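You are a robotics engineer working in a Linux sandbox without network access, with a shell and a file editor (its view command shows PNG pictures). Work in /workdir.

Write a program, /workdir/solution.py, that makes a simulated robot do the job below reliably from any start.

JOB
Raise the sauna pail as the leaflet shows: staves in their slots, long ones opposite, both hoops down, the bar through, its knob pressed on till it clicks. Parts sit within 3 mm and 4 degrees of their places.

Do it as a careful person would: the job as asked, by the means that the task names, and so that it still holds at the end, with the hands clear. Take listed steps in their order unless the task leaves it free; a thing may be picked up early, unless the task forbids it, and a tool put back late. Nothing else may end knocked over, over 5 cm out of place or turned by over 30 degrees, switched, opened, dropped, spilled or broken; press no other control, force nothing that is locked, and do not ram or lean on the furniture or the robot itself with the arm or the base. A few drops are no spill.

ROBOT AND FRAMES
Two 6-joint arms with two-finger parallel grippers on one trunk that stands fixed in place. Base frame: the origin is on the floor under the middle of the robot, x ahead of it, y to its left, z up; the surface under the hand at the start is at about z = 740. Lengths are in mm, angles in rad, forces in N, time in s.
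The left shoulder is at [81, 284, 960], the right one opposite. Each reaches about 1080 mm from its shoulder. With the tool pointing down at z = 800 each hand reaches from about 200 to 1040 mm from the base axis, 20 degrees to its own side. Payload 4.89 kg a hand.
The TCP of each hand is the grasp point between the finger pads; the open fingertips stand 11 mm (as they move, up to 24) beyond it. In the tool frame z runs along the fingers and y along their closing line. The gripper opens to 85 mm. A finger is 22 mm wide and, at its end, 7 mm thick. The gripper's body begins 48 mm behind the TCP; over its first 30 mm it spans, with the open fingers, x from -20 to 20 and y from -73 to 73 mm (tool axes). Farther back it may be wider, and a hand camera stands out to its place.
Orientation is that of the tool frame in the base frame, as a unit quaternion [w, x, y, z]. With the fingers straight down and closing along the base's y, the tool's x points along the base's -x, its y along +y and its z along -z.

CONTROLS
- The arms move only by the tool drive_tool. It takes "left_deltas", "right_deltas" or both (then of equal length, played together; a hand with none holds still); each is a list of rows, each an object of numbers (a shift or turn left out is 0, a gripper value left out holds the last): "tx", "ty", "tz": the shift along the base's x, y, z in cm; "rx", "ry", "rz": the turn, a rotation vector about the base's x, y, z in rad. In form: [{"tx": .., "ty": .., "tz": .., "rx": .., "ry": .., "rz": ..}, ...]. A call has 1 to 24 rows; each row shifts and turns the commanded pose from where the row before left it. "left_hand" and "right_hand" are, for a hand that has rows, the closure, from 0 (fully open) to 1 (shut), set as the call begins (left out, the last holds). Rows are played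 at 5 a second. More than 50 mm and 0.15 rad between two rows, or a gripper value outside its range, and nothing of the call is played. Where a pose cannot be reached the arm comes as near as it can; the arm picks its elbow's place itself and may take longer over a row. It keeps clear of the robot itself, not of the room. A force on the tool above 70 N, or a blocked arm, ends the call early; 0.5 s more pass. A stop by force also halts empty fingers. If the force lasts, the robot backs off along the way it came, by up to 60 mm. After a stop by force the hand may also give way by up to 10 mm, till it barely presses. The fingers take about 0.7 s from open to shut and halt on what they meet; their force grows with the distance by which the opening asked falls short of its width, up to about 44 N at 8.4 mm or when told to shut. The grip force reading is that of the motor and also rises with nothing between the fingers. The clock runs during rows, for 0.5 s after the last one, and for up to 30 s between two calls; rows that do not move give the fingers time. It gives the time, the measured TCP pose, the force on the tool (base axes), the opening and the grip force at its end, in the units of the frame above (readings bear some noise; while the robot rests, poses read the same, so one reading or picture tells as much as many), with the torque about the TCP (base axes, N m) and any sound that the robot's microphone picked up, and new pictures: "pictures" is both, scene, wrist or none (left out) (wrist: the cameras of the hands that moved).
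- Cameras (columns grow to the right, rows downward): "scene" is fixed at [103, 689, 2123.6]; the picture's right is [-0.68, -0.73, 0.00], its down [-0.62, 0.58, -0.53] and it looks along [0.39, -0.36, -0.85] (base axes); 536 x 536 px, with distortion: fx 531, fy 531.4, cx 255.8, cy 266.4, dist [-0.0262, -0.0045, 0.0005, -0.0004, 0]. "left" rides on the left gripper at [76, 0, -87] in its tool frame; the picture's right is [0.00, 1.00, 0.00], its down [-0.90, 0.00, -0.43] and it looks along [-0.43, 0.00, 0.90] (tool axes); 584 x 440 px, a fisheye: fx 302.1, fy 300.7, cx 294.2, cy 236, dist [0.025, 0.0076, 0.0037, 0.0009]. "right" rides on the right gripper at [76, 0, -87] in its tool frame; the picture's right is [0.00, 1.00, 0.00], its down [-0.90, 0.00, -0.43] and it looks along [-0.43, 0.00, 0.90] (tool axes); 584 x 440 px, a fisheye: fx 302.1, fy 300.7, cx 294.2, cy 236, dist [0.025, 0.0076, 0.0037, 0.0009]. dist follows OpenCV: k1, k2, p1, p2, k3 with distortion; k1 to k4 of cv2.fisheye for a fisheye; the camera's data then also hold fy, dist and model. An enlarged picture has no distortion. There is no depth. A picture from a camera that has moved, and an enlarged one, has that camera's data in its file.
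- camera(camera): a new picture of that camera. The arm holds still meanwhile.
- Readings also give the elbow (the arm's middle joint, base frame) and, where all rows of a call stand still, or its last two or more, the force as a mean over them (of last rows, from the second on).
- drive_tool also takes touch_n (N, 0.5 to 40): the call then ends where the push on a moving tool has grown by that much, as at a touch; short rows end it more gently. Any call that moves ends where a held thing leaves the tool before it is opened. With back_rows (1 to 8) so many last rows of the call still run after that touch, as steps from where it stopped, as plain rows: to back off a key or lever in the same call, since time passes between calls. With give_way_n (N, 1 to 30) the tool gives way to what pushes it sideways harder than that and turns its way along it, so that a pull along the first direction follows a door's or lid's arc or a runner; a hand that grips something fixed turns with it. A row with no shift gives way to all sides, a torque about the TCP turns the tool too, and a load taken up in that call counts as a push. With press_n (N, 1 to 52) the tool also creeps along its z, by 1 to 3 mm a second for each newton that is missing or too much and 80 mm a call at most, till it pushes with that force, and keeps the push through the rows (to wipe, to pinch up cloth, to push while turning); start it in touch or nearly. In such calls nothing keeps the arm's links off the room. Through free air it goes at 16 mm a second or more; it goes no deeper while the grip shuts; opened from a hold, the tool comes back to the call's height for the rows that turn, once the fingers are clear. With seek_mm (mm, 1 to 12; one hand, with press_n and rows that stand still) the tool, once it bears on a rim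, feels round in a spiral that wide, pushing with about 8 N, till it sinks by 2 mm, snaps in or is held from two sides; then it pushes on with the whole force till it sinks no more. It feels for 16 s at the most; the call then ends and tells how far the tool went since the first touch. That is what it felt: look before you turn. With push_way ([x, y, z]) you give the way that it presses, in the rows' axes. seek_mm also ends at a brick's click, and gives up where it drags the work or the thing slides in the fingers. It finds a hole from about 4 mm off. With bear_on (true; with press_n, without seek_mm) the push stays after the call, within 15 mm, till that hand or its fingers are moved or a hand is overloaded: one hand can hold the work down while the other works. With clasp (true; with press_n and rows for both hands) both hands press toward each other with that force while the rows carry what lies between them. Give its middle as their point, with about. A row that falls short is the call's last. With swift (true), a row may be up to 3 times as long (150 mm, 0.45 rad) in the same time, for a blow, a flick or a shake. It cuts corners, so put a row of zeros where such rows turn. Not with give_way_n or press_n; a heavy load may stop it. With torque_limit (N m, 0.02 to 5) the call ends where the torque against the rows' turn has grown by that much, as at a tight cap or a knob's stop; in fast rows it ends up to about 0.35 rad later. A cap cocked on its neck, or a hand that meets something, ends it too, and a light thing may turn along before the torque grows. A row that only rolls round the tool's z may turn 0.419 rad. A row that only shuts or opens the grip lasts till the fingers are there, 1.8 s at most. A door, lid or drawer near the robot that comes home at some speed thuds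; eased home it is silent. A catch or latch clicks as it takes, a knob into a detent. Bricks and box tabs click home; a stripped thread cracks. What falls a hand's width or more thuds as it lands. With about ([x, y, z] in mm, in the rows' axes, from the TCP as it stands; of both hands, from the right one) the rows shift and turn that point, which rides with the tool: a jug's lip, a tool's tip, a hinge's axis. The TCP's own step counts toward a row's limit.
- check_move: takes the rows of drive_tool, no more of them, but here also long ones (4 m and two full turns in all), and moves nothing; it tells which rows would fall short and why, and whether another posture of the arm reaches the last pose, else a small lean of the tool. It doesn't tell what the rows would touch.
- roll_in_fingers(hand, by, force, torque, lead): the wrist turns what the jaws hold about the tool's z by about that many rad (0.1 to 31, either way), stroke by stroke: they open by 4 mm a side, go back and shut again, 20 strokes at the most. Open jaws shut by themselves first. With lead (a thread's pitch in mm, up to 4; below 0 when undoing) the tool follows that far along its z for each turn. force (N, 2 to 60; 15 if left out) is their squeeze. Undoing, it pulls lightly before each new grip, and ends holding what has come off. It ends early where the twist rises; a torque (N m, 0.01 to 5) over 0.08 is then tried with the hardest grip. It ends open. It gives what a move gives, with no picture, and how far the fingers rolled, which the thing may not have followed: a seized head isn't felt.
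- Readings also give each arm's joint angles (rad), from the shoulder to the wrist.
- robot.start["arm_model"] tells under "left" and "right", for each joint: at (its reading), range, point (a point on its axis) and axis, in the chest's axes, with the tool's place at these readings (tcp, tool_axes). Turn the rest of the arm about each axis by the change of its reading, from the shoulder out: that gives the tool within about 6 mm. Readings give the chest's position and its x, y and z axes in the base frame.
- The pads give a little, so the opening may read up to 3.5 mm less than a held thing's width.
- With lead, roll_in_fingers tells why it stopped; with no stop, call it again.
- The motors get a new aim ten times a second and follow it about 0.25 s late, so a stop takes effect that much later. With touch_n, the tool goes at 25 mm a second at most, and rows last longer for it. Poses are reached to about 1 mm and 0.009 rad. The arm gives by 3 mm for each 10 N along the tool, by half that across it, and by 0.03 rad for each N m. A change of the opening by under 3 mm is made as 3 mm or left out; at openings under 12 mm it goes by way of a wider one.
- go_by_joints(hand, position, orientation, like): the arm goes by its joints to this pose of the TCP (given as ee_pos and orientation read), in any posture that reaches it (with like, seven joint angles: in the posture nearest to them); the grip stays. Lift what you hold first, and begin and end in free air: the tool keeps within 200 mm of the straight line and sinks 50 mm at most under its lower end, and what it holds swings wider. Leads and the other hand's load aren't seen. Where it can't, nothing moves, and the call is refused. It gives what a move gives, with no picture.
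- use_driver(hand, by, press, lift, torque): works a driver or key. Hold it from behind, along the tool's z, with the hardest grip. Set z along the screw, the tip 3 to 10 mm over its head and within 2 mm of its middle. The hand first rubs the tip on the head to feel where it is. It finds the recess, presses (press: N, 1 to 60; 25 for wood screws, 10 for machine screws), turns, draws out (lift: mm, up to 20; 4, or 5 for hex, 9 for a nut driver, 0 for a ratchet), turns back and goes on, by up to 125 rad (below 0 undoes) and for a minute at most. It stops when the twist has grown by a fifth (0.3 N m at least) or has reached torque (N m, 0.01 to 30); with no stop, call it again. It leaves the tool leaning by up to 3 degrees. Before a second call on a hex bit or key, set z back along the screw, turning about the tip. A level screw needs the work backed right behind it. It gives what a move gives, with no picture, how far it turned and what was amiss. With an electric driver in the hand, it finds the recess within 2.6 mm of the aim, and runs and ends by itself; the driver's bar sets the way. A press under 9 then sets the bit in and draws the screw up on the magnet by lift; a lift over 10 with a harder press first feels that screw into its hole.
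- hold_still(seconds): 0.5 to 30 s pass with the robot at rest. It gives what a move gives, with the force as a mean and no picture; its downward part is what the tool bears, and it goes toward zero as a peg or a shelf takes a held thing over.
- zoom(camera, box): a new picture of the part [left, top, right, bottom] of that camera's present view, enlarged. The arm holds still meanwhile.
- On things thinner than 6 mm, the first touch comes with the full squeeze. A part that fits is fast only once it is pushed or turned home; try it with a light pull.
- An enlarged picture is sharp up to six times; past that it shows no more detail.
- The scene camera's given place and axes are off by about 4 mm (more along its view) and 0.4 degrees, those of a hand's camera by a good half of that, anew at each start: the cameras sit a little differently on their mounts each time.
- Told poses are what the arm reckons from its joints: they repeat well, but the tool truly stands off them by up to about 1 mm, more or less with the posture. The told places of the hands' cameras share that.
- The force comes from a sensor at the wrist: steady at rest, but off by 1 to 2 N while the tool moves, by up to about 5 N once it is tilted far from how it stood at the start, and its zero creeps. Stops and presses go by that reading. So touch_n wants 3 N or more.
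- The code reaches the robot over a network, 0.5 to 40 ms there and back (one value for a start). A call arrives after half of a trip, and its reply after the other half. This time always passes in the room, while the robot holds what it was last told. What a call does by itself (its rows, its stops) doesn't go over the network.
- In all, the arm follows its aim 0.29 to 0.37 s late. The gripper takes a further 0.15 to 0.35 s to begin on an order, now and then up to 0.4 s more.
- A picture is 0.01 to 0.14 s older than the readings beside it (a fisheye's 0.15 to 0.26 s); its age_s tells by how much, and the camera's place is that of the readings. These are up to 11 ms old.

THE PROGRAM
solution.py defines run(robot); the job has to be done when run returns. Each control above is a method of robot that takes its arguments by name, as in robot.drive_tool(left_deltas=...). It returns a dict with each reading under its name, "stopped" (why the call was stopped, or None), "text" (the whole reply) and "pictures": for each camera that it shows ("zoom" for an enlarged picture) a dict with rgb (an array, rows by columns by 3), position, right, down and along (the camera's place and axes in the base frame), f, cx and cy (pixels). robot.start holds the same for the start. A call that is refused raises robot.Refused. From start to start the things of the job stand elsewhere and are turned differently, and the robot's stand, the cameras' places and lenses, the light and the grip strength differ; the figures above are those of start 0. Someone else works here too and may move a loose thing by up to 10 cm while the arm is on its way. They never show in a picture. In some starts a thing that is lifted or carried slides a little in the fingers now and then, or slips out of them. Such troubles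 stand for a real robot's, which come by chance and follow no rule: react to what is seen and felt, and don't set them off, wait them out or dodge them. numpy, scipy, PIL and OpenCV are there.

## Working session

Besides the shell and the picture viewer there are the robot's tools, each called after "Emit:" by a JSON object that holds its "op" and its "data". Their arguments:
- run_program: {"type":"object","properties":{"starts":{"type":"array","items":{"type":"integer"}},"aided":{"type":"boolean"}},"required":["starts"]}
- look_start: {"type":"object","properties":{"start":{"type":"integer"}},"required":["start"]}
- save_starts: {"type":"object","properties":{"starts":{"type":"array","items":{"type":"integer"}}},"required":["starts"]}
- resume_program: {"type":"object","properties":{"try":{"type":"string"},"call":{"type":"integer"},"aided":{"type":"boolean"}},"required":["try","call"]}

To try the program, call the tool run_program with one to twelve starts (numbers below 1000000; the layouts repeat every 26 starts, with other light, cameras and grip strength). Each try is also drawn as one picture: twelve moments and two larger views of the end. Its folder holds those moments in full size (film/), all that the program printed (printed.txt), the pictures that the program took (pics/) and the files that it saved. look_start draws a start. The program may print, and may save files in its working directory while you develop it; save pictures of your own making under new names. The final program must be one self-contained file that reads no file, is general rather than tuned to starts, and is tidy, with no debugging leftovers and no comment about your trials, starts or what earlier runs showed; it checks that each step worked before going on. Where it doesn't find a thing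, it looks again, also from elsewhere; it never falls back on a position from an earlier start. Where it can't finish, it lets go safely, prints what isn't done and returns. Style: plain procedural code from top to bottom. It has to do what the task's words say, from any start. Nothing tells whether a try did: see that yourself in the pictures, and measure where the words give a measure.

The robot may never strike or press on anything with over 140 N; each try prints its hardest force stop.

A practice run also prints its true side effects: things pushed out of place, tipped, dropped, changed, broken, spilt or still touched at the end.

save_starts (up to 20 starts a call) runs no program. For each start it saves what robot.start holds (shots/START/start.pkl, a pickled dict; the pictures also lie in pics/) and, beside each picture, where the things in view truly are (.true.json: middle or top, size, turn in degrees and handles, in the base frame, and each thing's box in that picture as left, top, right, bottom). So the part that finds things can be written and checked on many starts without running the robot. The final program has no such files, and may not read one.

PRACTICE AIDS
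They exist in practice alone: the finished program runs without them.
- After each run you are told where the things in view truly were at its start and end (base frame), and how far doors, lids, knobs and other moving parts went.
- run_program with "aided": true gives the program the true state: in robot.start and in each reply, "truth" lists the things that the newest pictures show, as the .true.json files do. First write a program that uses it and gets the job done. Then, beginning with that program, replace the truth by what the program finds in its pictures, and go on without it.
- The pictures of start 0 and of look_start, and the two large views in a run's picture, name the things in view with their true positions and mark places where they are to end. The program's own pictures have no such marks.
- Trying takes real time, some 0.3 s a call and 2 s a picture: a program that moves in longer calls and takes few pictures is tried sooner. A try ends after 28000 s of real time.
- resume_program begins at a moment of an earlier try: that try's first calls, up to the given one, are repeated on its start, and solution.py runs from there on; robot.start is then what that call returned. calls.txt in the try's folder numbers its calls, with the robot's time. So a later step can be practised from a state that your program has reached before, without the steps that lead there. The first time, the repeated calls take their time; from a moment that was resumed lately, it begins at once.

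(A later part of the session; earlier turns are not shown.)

```bash
cd /workdir/dev; cat p8_stave.py | tail -n +331
```

```text
    reach_down(robot, hand, shift(z=-4) @ T, 4.0)
    require_hold(hand)
    if held["kind"] in STAVES:
        world["staves"].append({"kind": held["kind"], "pose": T @ held["grip"], "grade": 0.7})
        world["parked"].append(stave_centre(world["staves"][-1]))
    else:
        world["things"][held["kind"]] = T @ held["grip"]
    set_width(robot, hand, held["width"] + 16)
    forget_load(hand)
    back_off(robot, hand)


# ---------------------------------------------------------------- handing over and standing staves
def hand_over(robot, giver, slot):
    """Passes the stave to the other hand, unless a look at it shows that another grasp is needed."""
    taker = OTHER[giver]
    for grasp, width in next_grasps(giver, slot)[:4]:
        T = meeting_pose(giver, grasp, width)
        if T is not None:
            break
    else:
        raise Trouble("the hands found no way to meet")
    planned = T @ arms[giver]["held"]["grip"] @ grasp
    trace("meet", giver, T[:3, 3], T[:3, 2], planned[:3, 2], "grasp", grasp[:3, 3], grasp[:3, 2], width)  #DEV
    move(robot, {giver: T, taker: planned @ shift(z=-60)}, {taker: width + 20}, still=2)
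    S = locate_held(robot, giver, taker)
    options = [(S @ grasp, width) for grasp, width in next_grasps(giver, slot)[:12]]
    options = [(goal, opening) for goal, opening in options if opening == width and reaches(taker, goal, arms[taker]["aim"])[0]
               and length((goal - planned)[:3, 3]) < 25 and length(turn_between(goal, planned)) < 0.45]
    if not options:
        trace("   other grasp needed")  #DEV
        return
    goal = options[0][0]
    go(robot, taker, goal @ shift(z=-55), goal @ shift(z=-38))
    if reach_down(robot, taker, goal, 6.0) > 3 or not holds(giver):
        go(robot, taker, goal @ shift(z=-60))
        raise Trouble("the second hand didn't get round the stave")
    set_width(robot, taker, 0)
    kind = arms[giver]["held"]["kind"]
    hold(taker, kind, between_pads(kind, invert(arms[taker]["pose"]) @ S, width), width, arms[giver]["held"]["lead"])
    trace("   taken", arms[taker]["width"], arms[taker]["force"], arms[giver]["force"])  #DEV
    loser = giver if holds(taker) else taker
    opening = (arms[giver]["held"]["width"] if loser == giver else width) + 20
    forget_load(loser)
    set_width(robot, loser, opening)
    go(robot, loser, arms[loser]["aim"] @ shift(z=-70))
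    if loser == taker:
        raise Trouble("the second hand didn't get hold of the stave")


def ready_for(hand, slot):
    held = arms[hand]["held"]
    grasp = invert(held["grip"])
    return held["width"] < 12.5 and grasp[2, 3] > STEP + 15 and can_stand(hand, slot, grasp[None], -1.0)[0]


def push_home(robot, hand, home):
    """Presses the held stave on where it has jammed in the slot, twisting it a little. Gives how high it still is."""
    for twist, force in ((0, 12.0), (0.02, 12.0), (-0.04, 12.0), (0.02, 18.0), (None, None)):
        height = (invert(home) @ held_pose(hand))[2, 3]
        if twist is None or not 1.5 < height < TENON - 1.2 or not holds(hand):
            return height
        trace("      push", twist, force, round(height, 1), arms[hand]["force"] @ home[:3, :3])  #DEV
        go(robot, hand, turned(twist * EZ, home[:3, 3]) @ arms[hand]["aim"])
        reach_down(robot, hand, shift(z=-height - 1.5 - 0.2 * force) @ arms[hand]["aim"], force)


def find_slot(robot, hand, slot):
    """Lowers the held stave at a few places round the slot's middle till it is home. Tells whether it is."""
    _, _, over, home = way_in(hand, slot)
    grasp, ring = invert(arms[hand]["held"]["grip"]), heading(np.pi / 2 * np.array([1, 3, 2, 0]) + np.pi / 4 * world["troubles"])
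    for aside in shift(*np.vstack([np.zeros(3), 2 * ring]).T):
        reach_down(robot, hand, over @ aside @ grasp, 6.0)
        trimmed = trim(robot, hand, over @ aside @ grasp, apply(invert(grasp), -TENON * EZ))
        reach_down(robot, hand, trimmed @ home @ aside @ shift(z=-4) @ grasp, 7.0)
        height = push_home(robot, hand, home)
        trace("   seat", slot, tuple(aside[:2, 3].round(1).tolist()), "lag", trimmed[:3, 3], "at", (invert(home) @ held_pose(hand))[:3, 3], "force", arms[hand]["force"] @ home[:3, :3], arms[hand]["width"])  #DEV
        require_hold(hand)
        if height < 2.5:
            return True
        if height < TENON - 1.2:
            start = arms[hand]["aim"]
            wriggle = [turned(0.025 * (-1) ** k * EZ, home[:3, 3]) @ shift(z=2.0 * k) @ start for k in range(1, 7)]
            go(robot, hand, *wriggle, over @ grasp, step=5.0)
            break
        go(robot, hand, trimmed @ over @ aside @ grasp, step=5.0)
    return False


def stand_stave(robot, hand, slot):
    """Stands the held stave in the slot, unless a look at it shows that another grasp or way is needed."""
    kind, other, planned = arms[hand]["held"]["kind"], OTHER[hand], invert(arms[hand]["held"]["grip"])
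    high, low, _, home = way_in(hand, slot)
    poses = [S @ planned for S in (high, low, home)]
    watching = watching_pose(other, apply(high, stave_middle(kind) - 10 * EZ), high[:3, 0], poses)
    move(robot, {hand: poses[0], other: watching}, {other: OPEN}, still=2)
    locate_held(robot, hand, hand)
    grasp = invert(arms[hand]["held"]["grip"])
    if not ready_for(hand, slot) or length(turn_between(grasp, planned)) > 0.2:
        trace("   not ready after look")  #DEV
        return
    go(robot, hand, high @ grasp)
    if reach_down(robot, hand, low @ grasp, 6.0) or not find_slot(robot, hand, slot):
        out = shift(z=(arms[hand]["aim"] - low @ grasp)[2, 3].clip(0)) @ low @ grasp
        go(robot, hand, out, high @ grasp, step=12.0)
        world["base in doubt"] = True
        world["doubts"].append(home[:3, 3])
        raise Trouble("a stave didn't go into its slot")
    go(robot, hand, shift(z=1.0) @ arms[hand]["aim"])
    forget_load(hand)
    set_width(robot, hand, 22)
    world["placed"][slot] = kind
    go(robot, hand, shift(z=35) @ arms[hand]["aim"], step=12.0)
    go(robot, hand, shift(z=60) @ arms[hand]["aim"], still=1)
    check_stave(robot, slot)


def spot_stave(slot, views):
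    """How clearly views in the pail's frame show the slot's stave, and how far its top is from its place."""
    kind, home = world["placed"][slot], slot_frame(slot)
    covers = [(STAVES[other], slot_frame(k)) for k, other in world["placed"].items() if k != slot]
    T, grade = max((fit_model(STANDING[kind], home @ shift(z=z), views, (3, 1.8, 1.0), 0.5, (1, 1, 2, 0.02, 0.02, 0.02), covers)
                    for z in (0, 6, 12)), key=lambda fit: fit[1] - 0.005 * fit[0][2, 3])
    off = apply(invert(home) @ T, TOP[kind] * EZ) - TOP[kind] * EZ
    trace("   stands", slot, "views", views[0]["n"], round(float(grade), 2), off)  #DEV
    return grade, off


def check_stave(robot, slot):
    """Looks whether the stave stands in its slot, and takes it out again where it stands badly."""
    kind = world["placed"][slot]
    grade, off = spot_stave(slot, [pail_view(robot, hand, surroundings(kind, slot_frame(slot), 12)) for hand in HANDS])
    if grade < 0.5 or length(off) > 2.8 or abs(off[1]) > 1.8:
        grade, off = spot_stave(slot, look_at_base(robot))
        if grade < 0.3 or length(off) > 4.5:
            del world["placed"][slot]
            if grade < 0.3:
                world["doubts"].append((world["base"] @ slot_frame(slot))[:3, 3])
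            else:
                S = world["base"] @ slot_frame(slot) @ shift(*off)
                pick_up(robot, kind, S, plan_pick({"kind": kind, "pose": S}, {hand: 0 for hand in HANDS}, scene_boxes()))
            raise Trouble("a stave doesn't stand well in its slot")


def hinders(stave, slot):
    """Whether a loose stave lies on the base, or so near the slot that it can't be taken once that is filled."""
    core, place = stave_core(stave)[:, :2], (world["base"] @ slot_frame(slot))[:2, 3]
    if world["troubles"] > 5:
        return length(core - place).min() < 25
    return (length(core - world["base"][:2, 3]).min() < BASE_RADIUS + 2 or length(core - place).min() < 45
            or length(core.mean(0) - place) < 100)


def stave_gap(stave, others):
    """Least distance between the core of a stave and those of the others."""
    return min([length(stave_core(stave)[:, None] - stave_core(other)).min() for other in others], default=np.inf)


def count_near(stave, places):
    return sum(length(stave_centre(stave) - place) < 22 for place in places)


def wanted_staves(slot, kind):
    """Those in the slot's way, else those of its kind, else those that may hide one or be mistaken."""
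    staves = world["staves"]
    suspects = [stave for stave in staves if world["searches"] and not count_near(stave, world["parked"])
                and (stave["grade"] < 0.72 or stave_gap(stave, [other for other in staves if other is not stave]) < 20)]
    return [stave for stave in staves if hinders(stave, slot)] or [stave for stave in staves if stave["kind"] == kind] or suspects


def choose_stave(slot, kind):
    """The stave to pick or drag next, for this slot or to get it out of the way, with the plan for it."""
    staves, wanted = world["staves"], wanted_staves(slot, kind)
    hands = {hand: 4.0 * (not can_stand(OTHER[hand], slot, top_grasps(kind)[0]).any()) for hand in HANDS}

    def own_cost(stave):
        return (min(length(stave_centre(stave) - world["base"][:3, 3]), 280) / 40 + 10 * max(0, 0.62 - stave["grade"])
                - 2.5 * any(stave is other for other in world["fresh"]) + 5 * count_near(stave, world["failed"]))

    options = [(np.inf, None, None)]
    for stave in staves:
        apart = stave_gap(stave, wanted)
        if (apart == 0 or apart < 35 and not count_near(stave, world["parked"])) and not any(lies_on(other, stave) for other in staves):
            plan = plan_pick(stave, hands, scene_boxes(stave))
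            options.append((plan["cost"] + own_cost(stave) + (8 + apart / 5) * (apart > 0) + 3 * count_near(stave, world["failed"]), stave, plan))
    for stave in wanted:
        if min(option[0] for option in options) > own_cost(stave) + 14:
            plan = plan_drag(stave, scene_boxes(stave))
            options.append((max(0, plan["cost"]) + own_cost(stave) + 14 + 6 * count_near(stave, world["dragged"]), stave, plan))
    return min(options, key=lambda option: option[0])[1:]


def fetch_stave(robot, slot, kind):
    """Picks up a stave for the slot, or one that is in the way. One that can't be taken is drawn into more room."""
    for _ in range(8):
        stave, plan = choose_stave(slot, kind)
        if stave is None:
            world["searches"] += 1
            take_stock(robot, 2 if world["searches"] % 2 else 3)
            if choose_stave(slot, kind)[0] is None:
                break
        elif not any(stave is other for other in world["fresh"]):
            look_for_staves(robot, plan["hand"], stave_centre(stave), 125 + 20 * (stave["kind"] == "long"))
        else:
            covers = [(STAVES[other["kind"]], other["pose"]) for other in world["fresh"] if other is not stave]
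            world["fresh"], world["doubts"] = [], [stave_centre(stave)]
            world["dragged" if "way" in plan else "failed"].append(stave_centre(stave))
            if "way" in plan:
                drag(robot, plan)
            else:
                pick_up(robot, stave["kind"], stave["pose"], plan, covers)
                world["staves"], world["doubts"] = [other for other in world["staves"] if other is not stave], []
                world["failed"].pop()
            return
    raise Trouble("no %s stave was found that can be taken" % kind)


def recover(robot):
    """After trouble: opens hands that hold nothing sure, raises them and notes where a load may have fallen."""
    for hand in HANDS:
        drive(robot, {hand: []}, still=1)
        held = arms[hand]["held"]
        if held and not holds(hand):
            world["doubts"].append(arms[hand]["pose"][:3, 3])
            forget_load(hand)
            set_width(robot, hand, max(arms[hand]["width"], held["width"]) + 12)
        if room_gap(hand, posture(hand), obstacles())[0] < 10 and not arms[hand]["engaged"]:
            back_off(robot, hand, 0 if arms[hand]["held"] else 25, 60)
    if world["troubles"] > 1:
        travel(robot, {hand: rest_pose(hand) for hand in HANDS if not arms[hand]["engaged"]})


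def fill_slot(robot, slot, kind):
    """One move towards having a stave stand in the slot."""
    hand = holder()
    if hand:
        require_hold(hand)
    if world["base in doubt"]:
        look_at_base(robot)
    elif hand is None and world["troubles"] >= 3 * world["stocks"] + 3:
        world["stocks"] += 1
        take_stock(robot)
    elif world["doubts"]:
        place = world["doubts"].pop()
        look_for_staves(robot, OTHER[hand] if hand else "left" if place[1] > 0 else "right", place, 200.0)
    elif hand is None:
        fetch_stave(robot, slot, kind)
    elif arms[hand]["held"]["kind"] != kind or any(hinders(stave, slot) for stave in world["staves"]):
        if abs(arms[hand]["held"]["grip"][2, 2]) < 0.8:
            park(robot, hand, next(parking_poses(hand), None))
        else:
            hand_over(robot, hand, None)
    elif ready_for(hand, slot):
        stand_stave(robot, hand, slot)
    else:
        hand_over(robot, hand, slot)


def next_slot():
    """The slot to fill next, in the leaflet's order, and its kind of stave."""
    for kind, fronts in (("long", ([4], [12])), ("short", ([3, 2, 1, 0], [13, 14, 15, 0])), ("short", ([5, 6, 7, 8], [11, 10, 9, 8]))):
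        slots = [next((slot for slot in front if slot not in world["placed"]), None) for front in fronts]
        slots = [slot for slot in slots if slot is not None]
        if slots:
            return min(slots, key=lambda slot: (slot % 8 == 0, sum(hinders(stave, slot) for stave in world["staves"]))), kind


def raise_staves(robot):
    while len(world["placed"]) < SLOTS:
        slot, kind = next_slot()
        trace("=== slot", slot, kind, "calls", world["calls"])  #DEV
        snapshot()  #DEV
        world.update(troubles=0, searches=0, stocks=0, bumps=[], fresh=[])
        for _ in range(80):
            try:
                fill_slot(robot, slot, kind)
            except Trouble as trouble:
                trace("TROUBLE", trouble)  #DEV
                world["troubles"] += 1
                if world["troubles"] > 11:
                    raise
                recover(robot)
            if slot in world["placed"]:
                break
        else:
            raise Trouble("a stave couldn't be stood in its slot")
    world.update(staves=[], bumps=[], doubts=[])


def get_ready(robot):
    world.update({"mount": {}, "bases": {}, "layer": 130.0, "surveys": 0, "troubles": 0, "heard": "", "base in doubt": False,
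                  "fixed": [], "bumps": [], "staves": [], "failed": [], "dragged": [], "doubts": [], "parked": [], "placed": {},
                  "things": {}, "fitted": [], "at pail": None, "pressed at": 0.0, "from above": False, "presses": 0})
    for hand in HANDS:
        arms[hand] = {"lens": make_view(robot.start["pictures"][hand], hand), "held": None, "load": np.zeros((0, 4)), "engaged": False,
                      "root": np.array(robot.start["arm_model"][hand]["point"][0]) + robot.start["chest position"]}
    read(robot.start)
    for hand in HANDS:
        arms[hand]["aim"] = arms[hand]["pose"]
    world["base"] = max((spot_base(arms[hand]["lens"]) for hand in HANDS), key=lambda found: found[0])[1]
    world["easel"] = [box(pose_of(world["base"][:3, 3]), (180, -330, -20), (450, 330, 240))]
    for hand in HANDS:
        calibrate(robot, hand)
    world["base"] = pose_of(sum(world["bases"].values())[:3, 3] / 2, world["bases"]["left"][:3, :3])
    take_stock(robot)
    if "bar" in world["things"]:
        T = world["things"]["bar"]
        rest = pose_of(apply(T, 91 * EZ) * [1, 1, 0] + TABLE * EZ, axes_from(EZ, T[:3, 2]))
        world["fixed"] += [box(rest, (-17, -68, 0), (17, 68, 9))] + [box(rest, (-17, y - 9, 0), (17, y + 9, 24)) for y in (-58, 58)]
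        world["staves"] = [stave for stave in world["staves"] if has_room(stave)]
    world["layer"] = 45.0
```

```bash
cd /workdir/dev; cat p9_rest.py | head -290
```

```text
# ---------------------------------------------------------------- fetching hoops, bar and knob
BAR_HOME = pose_of([0, UPPER_RADIUS, HOLE_HEIGHT], axes_from(-EY, EX))


def thing_way(name, hand):
    """Poses of a thing at the pail: where it starts on its way in, and how far the hand takes it."""
    base = world["bases"][hand]
    if name in HOOP_SIZES:
        return [base @ shift(z=TOP["long"] + 25), base @ shift(z=TOP["short"] + 13 - HOOP_SIZES[name][2])]
    if name == "bar":
        return [base @ BAR_HOME @ shift(z=-BAR_LENGTH - 20), base @ BAR_HOME]
    return [base @ BAR_HOME @ shift(z=BAR_LENGTH + 110), base @ BAR_HOME @ shift(z=2 * UPPER_RADIUS)]


def thing_grasps(name):
    """Tool poses, in a thing's frame and short of their roll round its axis, with their costs and the width."""
    if name in HOOP_SIZES:
        inner, outer, height = HOOP_SIZES[name]
        return tool_on([(inner + outer) / 2, 0, height], -EZ, np.array([EX, -EX]), 4.5, 11), np.zeros(2), 4.5
    width, way = (2 * HEAD_RADIUS, 1) if name == "bar" else (2 * KNOB_RADIUS, -1)
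    pitch, side = grid(np.radians([0, 15, 30, 45, 60]), [1, -1])
    along = np.cos(pitch)[:, None] * EX + np.sin(pitch)[:, None] * way * EZ
    depth = 7 - 4 * pitch
    back = 1.5 + 11 * np.cos(pitch) + depth * np.sin(pitch)
    T = tool_on(-way * back[:, None] * EZ, along, side[:, None] * EY, width, depth)
    cost = ((pitch - (0.26 if name == "bar" else 0.8)) / 0.4) ** 2 + 2 * (way * T[:, 2, 0] > 0)
    if name == "knob":
        T, cost = np.concatenate([T, turned(np.pi * EX, middle_of(name)) @ T[2:]]), np.append(cost, cost[2:])
    return T, cost, width


def rolled(grasps):
    """The grasps in all their rolls round the z axis; the roll is the first index."""
    return np.array([turned(k * np.pi / 16 * EZ) @ grasps for k in range(32)])


def fitting_grasp(name, hand, grasp, width):
    """Cost and roll of a grasp with which the hand can best take the thing on its way at the pail."""
    grasps, boxes = rolled(grasp), scene_boxes(name)
    start, end = (S @ grasps for S in thing_way(name, hand))
    good = reaches(hand, end, start) & (hand in FITTERS[name]) & (SIDE[hand] * end[:, 1, 2] < 0.2)
    good[good] = hand_gap(end[good], width + 14, boxes) > -1
    good[good] = links_gap(hand, end[good], boxes) > 10
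    cost = 0.3 * joint_cost(inverse(hand, end), inverse(hand, rest_pose(hand))) + 2 * (1 + end[:, 2, 2])
    cost = np.where(good, cost + (6 - hand_gap(end, width + 40, boxes, 6.0)) / 8, np.inf)
    return cost.min(), grasps[cost.argmin()]


def plan_thing(name, S, detour=np.inf):
    """The best way to take a thing at the pose S; detour is the cost of a grasp with which it can't be fitted."""
    grasps, costs, width = thing_grasps(name)
    best, T = {"cost": np.inf}, (S @ rolled(grasps)).reshape(-1, 4, 4)
    for hand in HANDS:
        cost = np.tile(costs + [min(detour, fitting_grasp(name, hand, grasp, width)[0]) for grasp in grasps], 32)
        cost = np.where(T[:, 2, 2] < -0.45, cost + 30 * T[:, 2, 1] ** 2 + jitter(len(T)), np.inf)
        for spare in (22, 11):
            total, _, k = best_grasp(T, cost + 3 * (spare < 15), width + spare, width, {hand: 0},
                                     scene_boxes(name), thing_boxes(name, S), 0.5)
            if total < best["cost"]:
                best = {"cost": total, "hand": hand, "tool": T[k], "opening": width + spare, "width": width}
                best["info"] = (T[k][:3, 2], T[k][:3, 0])  #DEV
    return best


def look_round(robot, name, centre, radius):
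    """Looks for a thing within the radius round centre, and enters it where it is found."""
    views = look_at(robot, "left" if centre[1] > 0 else "right", centre, radius, max(200, 1.9 * radius))
    last = [world["things"].pop(name)] if name in world["things"] else []
    fits = [find_thing(name, views, last + level_guesses(name, views, centre, radius))]
    if fits[0][0] < 0.6 and name != "knob":
        fits.append(find_thing(name, views, fallen_guesses(name, views, centre, radius)))
    grade, T = max(fits, key=lambda fit: fit[0])
    if grade > 0.52:
        world["things"][name] = T


def look_for_thing(robot, name):
    """Finds a thing where it was last, else round there, else anywhere on the bench; the last look is a close one."""
    things, radius = world["things"], 55.0 if name == "knob" else 125.0
    for _ in range(7):
        if name in things:
            centre = apply(things[name], middle_of(name))
            look_round(robot, name, centre, radius)
            if name in things and length(apply(things[name], middle_of(name)) - centre) < 30:
                world["doubts"] = []
                return things[name]
            world["doubts"].append(centre)
        elif world["doubts"]:
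            look_round(robot, name, np.append(world["doubts"].pop()[:2], TABLE + 40), radius + 120)
        else:
            take_stock(robot, 2 + world["surveys"] % 2)
            world["doubts"].append(world["base"][:3, 3])
    raise Trouble("the %s wasn't found" % NAMES[name])


def bring(robot, name):
    """Takes a thing to the pail and looks how it sits in the hand. Gives the hand and its pose in the thing's frame.

    A thing that can't be fitted as it was taken is laid down where it can be taken anew.
    """
    for _ in range(4):
        if holder() is None:
            S = look_for_thing(robot, name)
            pick_up(robot, name, S, plan_thing(name, S, np.inf if name in HOOP_SIZES else 15))
            del world["things"][name]
        hand = holder()
        held, other = arms[hand]["held"], OTHER[hand]
        cost, grasp = fitting_grasp(name, hand, invert(held["grip"]), held["width"])
        if not np.isfinite(cost):
            places = [world["taken at"]] if name in HOOP_SIZES else (
                T for T in itertools.islice(parking_poses(hand), 40) if plan_thing(name, T @ held["grip"])["cost"] < 10)
            park(robot, hand, next(iter(places), None))
            continue
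        hold(hand, name, invert(grasp), held["width"])
        way = thing_way(name, hand)
        watching = watching_pose(other, apply(way[0], middle_of(name)), EY if name == "knob" else EX, [S @ grasp for S in way])
        trace("bring", name, hand, round(cost, 1), (way[1] @ grasp)[:3, 3], (way[1] @ grasp)[:3, 2], inverse(hand, way[1] @ grasp)[0])  #DEV
        move(robot, {hand: way[0] @ grasp, other: watching}, {other: OPEN}, still=2)
        locate_held(robot, hand, hand)
        if (arms[hand]["held"]["grip"][:3, 2] @ grasp[2, :3]) > 0.9:
            return hand, invert(arms[hand]["held"]["grip"])
    raise Trouble("the %s couldn't be taken the right way" % NAMES[name])


def let_go(robot, hand):
    width = arms[hand]["held"]["width"]
    forget_load(hand)
    set_width(robot, hand, width + 14)


def set_down(robot, hand):
    """Lowers what the hand holds till it rests on something, and lets go of it."""
    if not arms[hand]["engaged"]:
        T = next(parking_poses(hand), None) if arms[hand]["held"]["kind"] in STAVES else world["taken at"]
        if T is not None and travel(robot, {hand: shift(z=70) @ T}):
            go(robot, hand, shift(z=15) @ T)
        reach_down(robot, hand, shift(z=TABLE - arms[hand]["aim"][2, 3]) @ arms[hand]["aim"])
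    let_go(robot, hand)
    back_off(robot, hand)


# ---------------------------------------------------------------- the hoops
def lower_hoop(robot, name):
    """Lowers a hoop round the staves as far as the fingers can go, and lets it slide from there."""
    hand, grasp = bring(robot, name)
    high, _ = thing_way(name, hand)
    tips = apply(grasp, fingertip(arms[hand]["width"]) * EZ)[2]
    go(robot, hand, high @ grasp)
    trimmed = np.eye(4)
    for height in (TOP["long"] + 5, TOP["long"] - 20, TOP["short"] + 10, TOP["short"] + 2 - tips):
        T = world["bases"][hand] @ shift(z=height) @ grasp
        left = reach_down(robot, hand, trimmed @ T, 4.0)
        trace("   down", height, left, (invert(world["bases"][hand]) @ held_pose(hand))[:3, 3], arms[hand]["force"], arms[hand]["moment"], world["calls"])  #DEV
        if left > 3:
            break
        if height > TOP["short"]:
            trimmed = trim(robot, hand, T, invert(grasp)[:3, 3], trimmed)
    require_hold(hand)
    if height - 3 + left > TOP["long"] - 15:
        go(robot, hand, high @ grasp, step=10.0)
        raise Trouble("the %s didn't pass the long staves" % NAMES[name])
    let_go(robot, hand)
    go(robot, hand, shift(z=90) @ arms[hand]["aim"])


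def spot_hoop(name, views):
    """Grade and pose, in the pail's frame, of the hoop as it hangs round the staves."""
    _, outer, height = HOOP_SIZES[name]
    z, tilt, way = grid(np.arange(HOOP_SEATS[name], TOP["long"], 3), np.radians([0, 3, 6, 10, 15]), np.arange(8) * np.pi / 4)
    poses, darkness = pose_of(z[:, None] * EZ, rotation(tilt[:, None] * heading(way))), 0
    for view in views:
        ring, light = circle(outer)[::3], np.log(view["rgb"][..., 1] + np.float32(15))
        ring = ring[(unit(camera_pose(view)[:3, 3] - ring) * unit(ring)).sum(1) > 0.3]
        for level, weight in ((0.2 * height, -1), (0.8 * height, -1), (-4, 1), (height + 7, 1)):
            darkness = darkness + weight * sample(light, project(view, apply(poses, ring + level * EZ))).mean(1)
    starts = [shift(z=HOOP_SEATS[name])] + [poses[k[darkness[k].argmax()]] for k in np.array_split(np.arange(len(z)), 10)]
    fits = [fit_model(MODELS[name], T, views, (4, 2.5, 1.5, 1.0), 0, (3, 3, 3, 0.05, 0.05, 0.001), [(WALL, np.eye(4))]) for T in starts]
    trace("hoop", name, "views", views[0].get("n"), [(round(float(g), 2), round(float(T[2, 3]))) for T, g in fits], max(fits, key=lambda f: f[1])[0][:3, 2:].T.ravel())  #DEV
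    T, grade = max(fits, key=lambda fit: fit[1])
    return grade, T


def press_hoop(robot, name, T):
    """Presses with shut fingers on the high side of a hoop that has stuck at the pose T in the pail's frame."""
    inner, _, height = HOOP_SIZES[name]
    angle, tilt = grid(np.arange(32) * np.pi / 16, np.radians([10, 18, 28]))
    out = heading(angle)
    corners = apply(T, (inner + 0.4) * out + height * EZ)
    along = -np.cos(tilt)[:, None] * EZ - np.sin(tilt)[:, None] * out
    tools = tool_on(corners, along, np.cross(out, EZ), 0, 0) @ shift(x=11)
    stroke = np.minimum(corners[:, 2] - height - HOOP_SEATS[name], 25) + 5
    best, boxes = (np.inf, None, None), scene_boxes(name)
    for hand in HANDS:
        way = [world["bases"][hand] @ pose_of(far * out + np.reshape(up, (-1, 1)) * EZ) @ tools
               for far, up in ((30, 90), (15, 12), (0, 8), (0, -stroke))]
        good = reaches(hand, *way)
        for poses in way:
            good[good] = hand_gap(poses[good], 0, boxes) > -1
        cost = 4 * tilt - corners[:, 2] + 0.5 * joint_cost(inverse(hand, way[2]), inverse(hand, rest_pose(hand)))
        cost = np.where(good, cost + 2 * np.cos(angle - world["pressed at"]), np.inf)
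        if cost.min() < best[0]:
            best, k = (cost.min(), hand, [poses[cost.argmin()] for poses in way]), cost.argmin()
    _, hand, way = best
    if hand is None:
        raise Trouble("the %s can't be reached where it sticks" % NAMES[name])
    world["pressed at"] = angle[k]
    move(robot, {hand: way[0]}, {hand: 0})
    go(robot, hand, way[1])
    reach_down(robot, hand, way[2])
    trimmed = trim(robot, hand, way[2], fingertip(0) * EZ)
    left = reach_down(robot, hand, trimmed @ way[3], 18.0)
    trace("   pressed", hand, np.degrees([angle[k], tilt[k]]), "stroke", stroke[k], "left", left, arms[hand]["force"])  #DEV
    go(robot, hand, way[1], way[0], step=15.0)


def view_hoops(robot):
    points = np.vstack([around(z * EZ, 108) for z in (-8, TOP["long"])])
    return view_pail(robot, points, [(hand, (x, y * SIDE[hand], 150)) for x, y in ((-220, 130), (60, 250)) for hand in HANDS])


def hoop_is_down(name, T):
    return T[2, 3] < HOOP_SEATS[name] + 2 and length(T[:2, 2]) < 0.06


def fit_hoop(robot, name):
    """One move towards having the hoop down on its seat."""
    if holder() or world["at pail"] != name:
        world["at pail"] = name
        lower_hoop(robot, name)
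    grade, T = spot_hoop(name, view_hoops(robot))
    if grade < 0.45 or length(apply(T, middle_of(name))[:2]) > 9:
        world["at pail"] = None
    elif hoop_is_down(name, T):
        world["things"][name] = world["base"] @ T
        world["fitted"].append(name)
    else:
        press_hoop(robot, name, T)


# ---------------------------------------------------------------- the bar
HOLE = np.array([-1.5, 0, HOLE_HEIGHT])
HOLES = np.array([apply(slot_frame(slot), HOLE) for slot in LONG_SLOTS])
EARS = [(STAVES["long"], slot_frame(slot)) for slot in LONG_SLOTS]


def spot_hole(views, k, bar):
    """The middle of the left or the right long stave's hole, in the pail's frame."""
    fits = [fit_model(EAR, EARS[k][1] @ turned(lean * EY), views, (3, 1.8, 1.0), 0, (0.3, 0.3, 0.7, 0.01, 0.02, 0.015),
                      [(MODELS["bar"], bar)]) for lean in 0.022 * np.arange(-3, 5)]
    T, grade = max(fits, key=lambda fit: fit[1])
    trace("   ear", k, round(grade, 2), apply(T, HOLE) - HOLES[k])  #DEV
    if grade < 0.4:
        raise Trouble("a long stave wasn't seen clearly")
    return apply(T, HOLE)


def view_bar(robot):
    """Views of the bar's place, by the left hand alone while the right one holds something."""
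    points = np.stack(grid([-25, 25], [-120, 135], [HOLE_HEIGHT - 35, TOP["long"] + 8]), -1)
    hand = "left" if arms["right"]["held"] else "right"
    return view_pail(robot, points, [(hand, (-30, 90 * SIDE[hand], 240)), ("left", (-220, 70, 70)), (hand, (-220, -70, 70))])


def spot_bar(views, guesses):
    """Grade and pose, in the pail's frame, of the bar as it lies in the holes."""
    fits = [fit_model(MODELS["bar"], T, views, (6, 3, 1.8, 1.0), -0.7, (6, 6, 6, 0.05, 0.05, 0.001), EARS) for T in guesses]
    bar, grade = max(fits, key=lambda fit: fit[1])
    trace("   bar views", views[0].get("n"), round(grade, 2), "head", bar[:3, 3], "tip", apply(bar, BAR_LENGTH * EZ))  #DEV
    return grade, bar


def sight_tip(robot, k):
    """Looks closely at a hole and the held bar's tip. Gives the hole in the pail's frame and from the tip."""
    base, eyes = world["bases"]["left"], [("right", (-210, -17, 60)), ("right", (-25, -17, 215))]
    world["from above"] = not world["from above"]
    points = HOLES[k] + np.stack(grid([-25, 25], [-40, 75], [-28, 33]), -1)
    views = view_pail(robot, points, eyes[::-1] if world["from above"] else eyes)
    require_hold("left")
    guess = invert(base) @ held_pose("left")
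    fits = [fit_model(TIP, guess @ turned(sag * guess[0, :3]), views, (4, 2.5, 1.5, 1.0), -0.7, (1.5, 1.5, 2, 0.03, 0.03, 0.001), EARS)
            for sag in 0.025 * np.arange(-3, 6)]
    bar, grade = max(fits, key=lambda fit: fit[1])
    trace("   tip views", views[0]["n"], round(grade, 2), apply(bar, BAR_LENGTH * EZ) - HOLES[k], "moved in hand", (apply(bar, [[0, 0, 0], [0, 0, BAR_LENGTH]]) - apply(guess, [[0, 0, 0], [0, 0, BAR_LENGTH]])).ravel())  #DEV
    if grade < 0.45:
        raise Trouble("the bar wasn't seen clearly")
    hold("left", "bar", invert(arms["left"]["pose"]) @ base @ bar, arms["left"]["held"]["width"])
    hole = spot_hole(views, k, bar)
    return hole, hole - apply(bar, BAR_LENGTH * EZ)
```

```bash
cd /workdir/dev; cat p9_rest.py | tail -n +291
```

```text
def guide_bar(robot, holes, tip_y):
    """Brings the held bar, by the readings, in line with the holes and its tip to this y of the pail's frame."""
    base, way = world["bases"]["left"], unit(holes[1] - holes[0])
    head = holes[0] + way * ((tip_y - holes[0, 1]) / way[1] - BAR_LENGTH)
    for gain in (1.0, 0.7, 0.6, 0.5):
        bar = invert(base) @ held_pose("left")
        change = invert(bar) @ pose_of(head, axes_from(way, bar[:3, 1]))
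        ends = np.array([[0, 0, 0], [0, 0, BAR_LENGTH]])
        misses = apply(change, ends) - ends
        trace("      guide", tip_y, misses.ravel(), arms["left"]["force"])  #DEV
        if length(misses[:, :2]).max() < 0.8 and abs(misses[0, 2]) < 2:
            return
        change = pose_of(gain * change[:3, 3], rotation(gain * turn_between(np.eye(4), change)))
        if reach_down(robot, "left", base @ bar @ change @ invert(base @ bar) @ arms["left"]["aim"], 6.0) > 4:
            raise Trouble("the bar met something")
        require_hold("left")


def push_bar(robot, tip_y):
    """Moves the held bar along its length till its tip is at this y of the pail's frame."""
    way = apply(invert(world["bases"]["left"]) @ held_pose("left"), BAR_LENGTH * EZ)[1] - tip_y
    left = reach_down(robot, "left", pose_of(way * held_pose("left")[:3, 2]) @ arms["left"]["aim"], 4.0)
    trace("      push", round(way, 1), "left", left, arms["left"]["force"])  #DEV
    require_hold("left")


def pass_hole(robot, k, holes):
    """Gets the bar's tip through the first or the second hole, whose place in holes is brought up to date."""
    before = HOLES[k, 1] + 14
    for aside in 1.8 * np.array([(0, 0, 0), (0, 0, 0), (0, 0, 1), (0, 0, -1), (1, 0, 0), (-1, 0, 0)]):
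        guide_bar(robot, holes, before)
        for _ in range(3):
            holes[k], off = sight_tip(robot, k)
            if k == 1:
                bar = invert(world["bases"]["left"]) @ held_pose("left")
                holes[0] = apply(bar, apply(invert(bar), HOLES[0]) * EZ)
            guide_bar(robot, holes + np.outer(np.arange(2) >= k, aside), before)
            if length(off[::2]) < 3:
                break
        push_bar(robot, max(HOLES[k, 1] - 24, UPPER_RADIUS - BAR_LENGTH))
        _, off = sight_tip(robot, k)
        if off[1] > 0 and length(off[::2]) < 4:
            return
        push_bar(robot, before)
    raise Trouble("the bar didn't find its hole")


def bar_is_through(robot):
    """Looks whether the bar lies through both holes, and enters it where it lies in the first."""
    views = view_bar(robot)
    grade, bar = spot_bar(views, [turned(sag * EX, HOLES[0]) @ BAR_HOME @ shift(z=-out)
                                  for sag in (0, 0.12, 0.24, -0.2) for out in range(0, 130, 10)])
    if grade < 0.5 or length(apply(invert(bar), HOLES[0])[:2]) > 6:
        world["things"].pop("bar", None)
        return False
    world["bar"], world["things"]["bar"] = bar, world["bases"]["left"] @ bar
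    off = spot_hole(views, 1, bar) - apply(bar, BAR_LENGTH * EZ)
    return off[1] > 0 and length(off[::2]) < 4.5


def thread_bar(robot, name):
    """One move towards having the bar through both long staves, with its head at the left one."""
    holes = HOLES.copy()
    if world["at pail"] != name:
        _, grasp = bring(robot, name)
        go(robot, "left", thing_way(name, "left")[0] @ grasp)
        world["at pail"] = name
    elif not arms["left"]["held"]:
        if bar_is_through(robot):
            world["fitted"].append(name)
            return
        if name not in world["things"]:
            world["at pail"] = None
            raise Trouble("the bar isn't in the pail")
        take(robot, name, world["things"][name], plan_thing(name, world["things"][name]))
        require_hold("left")
    world["things"].pop(name, None)
    arms["left"]["engaged"] = True
    for k in (0, 1):
        tip_y = apply(invert(world["bases"]["left"]) @ held_pose("left"), BAR_LENGTH * EZ)[1]
        if k == 1 or tip_y > HOLES[0, 1] - 12:
            for y in np.arange(tip_y - 45, HOLES[k, 1] + 30, -45):
                guide_bar(robot, holes, y)
            pass_hole(robot, k, holes)
    world["things"][name] = held_pose("left")
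    let_go(robot, "left")
    back_off(robot, "left")


# ---------------------------------------------------------------- the knob
def clicked():
    return "snap" in world["heard"] or "click" in world["heard"]


def spot_knob(views):
    """The bar's pose in the pail's frame, and how far the knob is from home; None if it isn't on the bar."""
    grade, bar = spot_bar(views, [BAR_HOME @ shift(z=z) for z in (-12, -6, 0, 6)])
    if grade < 0.4:
        raise Trouble("the bar wasn't seen in its place")
    fits = [fit_model(MODELS["knob"], bar @ shift(z=2 * UPPER_RADIUS + out), views, (3, 1.8, 1.0), -0.7,
                      (1, 1, 3, 0.03, 0.03, 0.001), EARS) for out in (0, 4, 8)]
    knob, grade = max(fits, key=lambda fit: fit[1])
    trace("   knob", round(grade, 2), (invert(bar) @ knob)[:3, 3])  #DEV
    return bar, (invert(bar) @ knob)[2, 3] - 2 * UPPER_RADIUS if grade > 0.5 else None


def stand_fingers(robot, hand, y, clear):
    """Stands the shut fingers on the bar's axis, coming from the hand's own side up to this y of the pail's frame."""
    side = SIDE[hand]
    T = world["bases"][hand] @ tool_on(np.array([0, y + 11 * side, HOLE_HEIGHT - 1.5]), -EZ, side * EX, 0, 7)[0]
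    move(robot, {hand: shift(y=side * (clear + 12), z=55) @ T}, {hand: 0})
    go(robot, hand, shift(y=side * (clear + 12)) @ T, shift(y=side * clear) @ T)
    trimmed = trim(robot, hand, shift(y=side * clear) @ T, fingertip(0) * EZ, way=0 * EY)
    reach_down(robot, hand, trimmed @ T, 4.0)
    trace("   fingers", hand, arms[hand]["pose"][:3, 3] - T[:3, 3], arms[hand]["force"])  #DEV
    return T


def start_knob(robot, grasp):
    """Slides the held knob onto the bar's tip as far as it goes lightly, and lets go of it."""
    tip = apply(world["bar"], BAR_LENGTH * EZ) * [1, 0, 1] + (UPPER_RADIUS - BAR_LENGTH) * EY
    tip = world["bases"]["right"] @ pose_of(tip, BAR_HOME[:3, :3])
    move(robot, {"right": tip @ shift(z=35) @ grasp})
    for aside in 2.0 * np.array([(0, 0), (1, 0), (-1, 0), (0, 1), (0, -1)]):
        reach_down(robot, "right", tip @ shift(*aside, 5) @ grasp, 3.0)
        trimmed = trim(robot, "right", tip @ shift(*aside, 5) @ grasp, invert(grasp)[:3, 3], way=EY)
        reach_down(robot, "right", trimmed @ tip @ shift(*aside, -11) @ grasp, 3.5)
        require_hold("right")
        at = (invert(tip) @ held_pose("right"))[:3, 3]
        trace("   started", aside, at, arms["right"]["force"], arms["left"]["force"])  #DEV
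        if at[2] < -5.5 or clicked():
            world["at pail"] = "knob"
            world["things"]["knob"] = held_pose("right")
            let_go(robot, "right")
            back_off(robot, "right")
            return
    reach_down(robot, "right", tip @ shift(z=35) @ grasp, 3.0)
    raise Trouble("the knob didn't find the bar's tip")


def squeeze(robot, home):
    """Presses with the right hand, up to a little beyond its pose home, while the left holds its place against it."""
    rest, aims = ({hand: arms[hand][key] for hand in HANDS} for key in ("pose", "aim"))
    for _ in range(40):
        off = {hand: (arms[hand]["pose"] - rest[hand])[:3, 3] for hand in HANDS}
        force = max(arms["left"]["force"][1], -arms["right"]["force"][1])
        beyond = (arms["right"]["pose"] - home)[1, 3] - off["left"][1]
        trace("   press", round(beyond, 1), off["right"], arms["right"]["force"], "left", off["left"], arms["left"]["force"])  #DEV
        if clicked() or force > 55 or beyond > 3 + 0.15 * force:
            break
        steps = {"left": -off["left"] * [0.5, 0.9, 0.5], "right": -off["right"] * [0.5, 0, 0.5] + 1.6 * EY}
        if drive(robot, {hand: [pose_of(steps[hand]) @ arms[hand]["aim"]] for hand in HANDS})["stopped"]:
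            break
    aims["right"] = shift(y=-3) @ aims["right"]
    ways = {hand: [pose_of(t * (aims[hand] - arms[hand]["aim"])[:3, 3]) @ arms[hand]["aim"] for t in np.linspace(0.2, 1, 5)] for hand in HANDS}
    drive(robot, ways)


def press_knob(robot, name):
    """One move towards having the knob home: the left hand backs the bar's head while the right presses."""
    if world["at pail"] == name:
        world["bar"], out = spot_knob(view_bar(robot))
        if out is None:
            world["at pail"] = None
            world["things"].pop(name, None)
            raise Trouble("the knob isn't on the bar")
        if out < 4 and clicked() or out < 2.5 and world["presses"] > 1:
            world["fitted"].append(name)
            return
    else:
        _, grasp = bring(robot, name)
        snapshot()  #DEV
        if not bar_is_through(robot):
            world["things"][name] = world["taken at"] @ arms["right"]["held"]["grip"]
            set_down(robot, "right")
            world["fitted"].remove("bar")
            world["at pail"] = "bar"
            raise Trouble("the bar has left its holes")
    world["heard"] = ""
    try:
        stand_fingers(robot, "left", UPPER_RADIUS + HEAD_LENGTH + 0.5, 16 + max(0, world["bar"][1, 3] - UPPER_RADIUS))
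        arms["left"]["engaged"] = True
        if arms["right"]["held"]:
            start_knob(robot, grasp)
        if not clicked():
            squeeze(robot, stand_fingers(robot, "right", -UPPER_RADIUS - KNOB_LENGTH, 14))
            world["presses"] += 1
    finally:
        arms["left"]["engaged"] = False
        ways = {hand: [shift(y=SIDE[hand] * y, z=z) @ arms[hand]["aim"] for y, z in ((8, 0), (20, 0), (20, 30), (20, 60))] for hand in HANDS}
        drive(robot, ways)


# ---------------------------------------------------------------- truing up
def set_upright(robot, k):
    """Takes the left or the right long stave by its top, which sets it upright between the pads."""
    hand = HANDS[k]
    options = world["bases"][hand] @ EARS[k][1] @ tool_on([HOLE[0], 0, TOP["long"]], -EZ, np.array([EX, -EX]), 11, 10.5)
    costs = np.where(reaches(hand, options), joint_cost(inverse(hand, options), posture(hand)), np.inf)
    T = options[costs.argmin()]
    move(robot, {hand: shift(z=55) @ T}, {hand: 38})
    go(robot, hand, shift(z=18) @ T)
    trimmed = trim(robot, hand, shift(z=18) @ T, fingertip(11) * EZ, way=0 * EZ)
    if reach_down(robot, hand, trimmed @ T, 4.0) < 4:
        set_width(robot, hand, 0)
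        trace("   upright", k, arms[hand]["width"], arms[hand]["force"], (arms[hand]["pose"] - T)[:3, 3])  #DEV
        set_width(robot, hand, 30)
    go(robot, hand, shift(z=60) @ arms[hand]["aim"], step=15.0)


def true_up(robot, name):
    """Looks whether hoops, long staves, bar and knob sit in their places, and sets right what doesn't."""
    views = view_hoops(robot)
    for hoop in HOOP_SIZES:
        grade, T = spot_hoop(hoop, views)
        if grade > 0.45 and not hoop_is_down(hoop, T):
            press_hoop(robot, hoop, T)
            return
    views = view_bar(robot)
    bar, out = spot_knob(views)
    if out is None:
        raise Trouble("the knob wasn't seen in its place")
    leans = [length((spot_hole(views, k, bar) - HOLES[k])[:2]) for k in (0, 1)]
    if max(leans) < 2.4 and abs(bar[1, 3] - UPPER_RADIUS) < 2.2:
        world["fitted"].append(name)
        return
    for k in np.argsort(leans)[::-1]:
        if leans[k] > min(1.5, max(leans) - 0.1):
            set_upright(robot, k)
```

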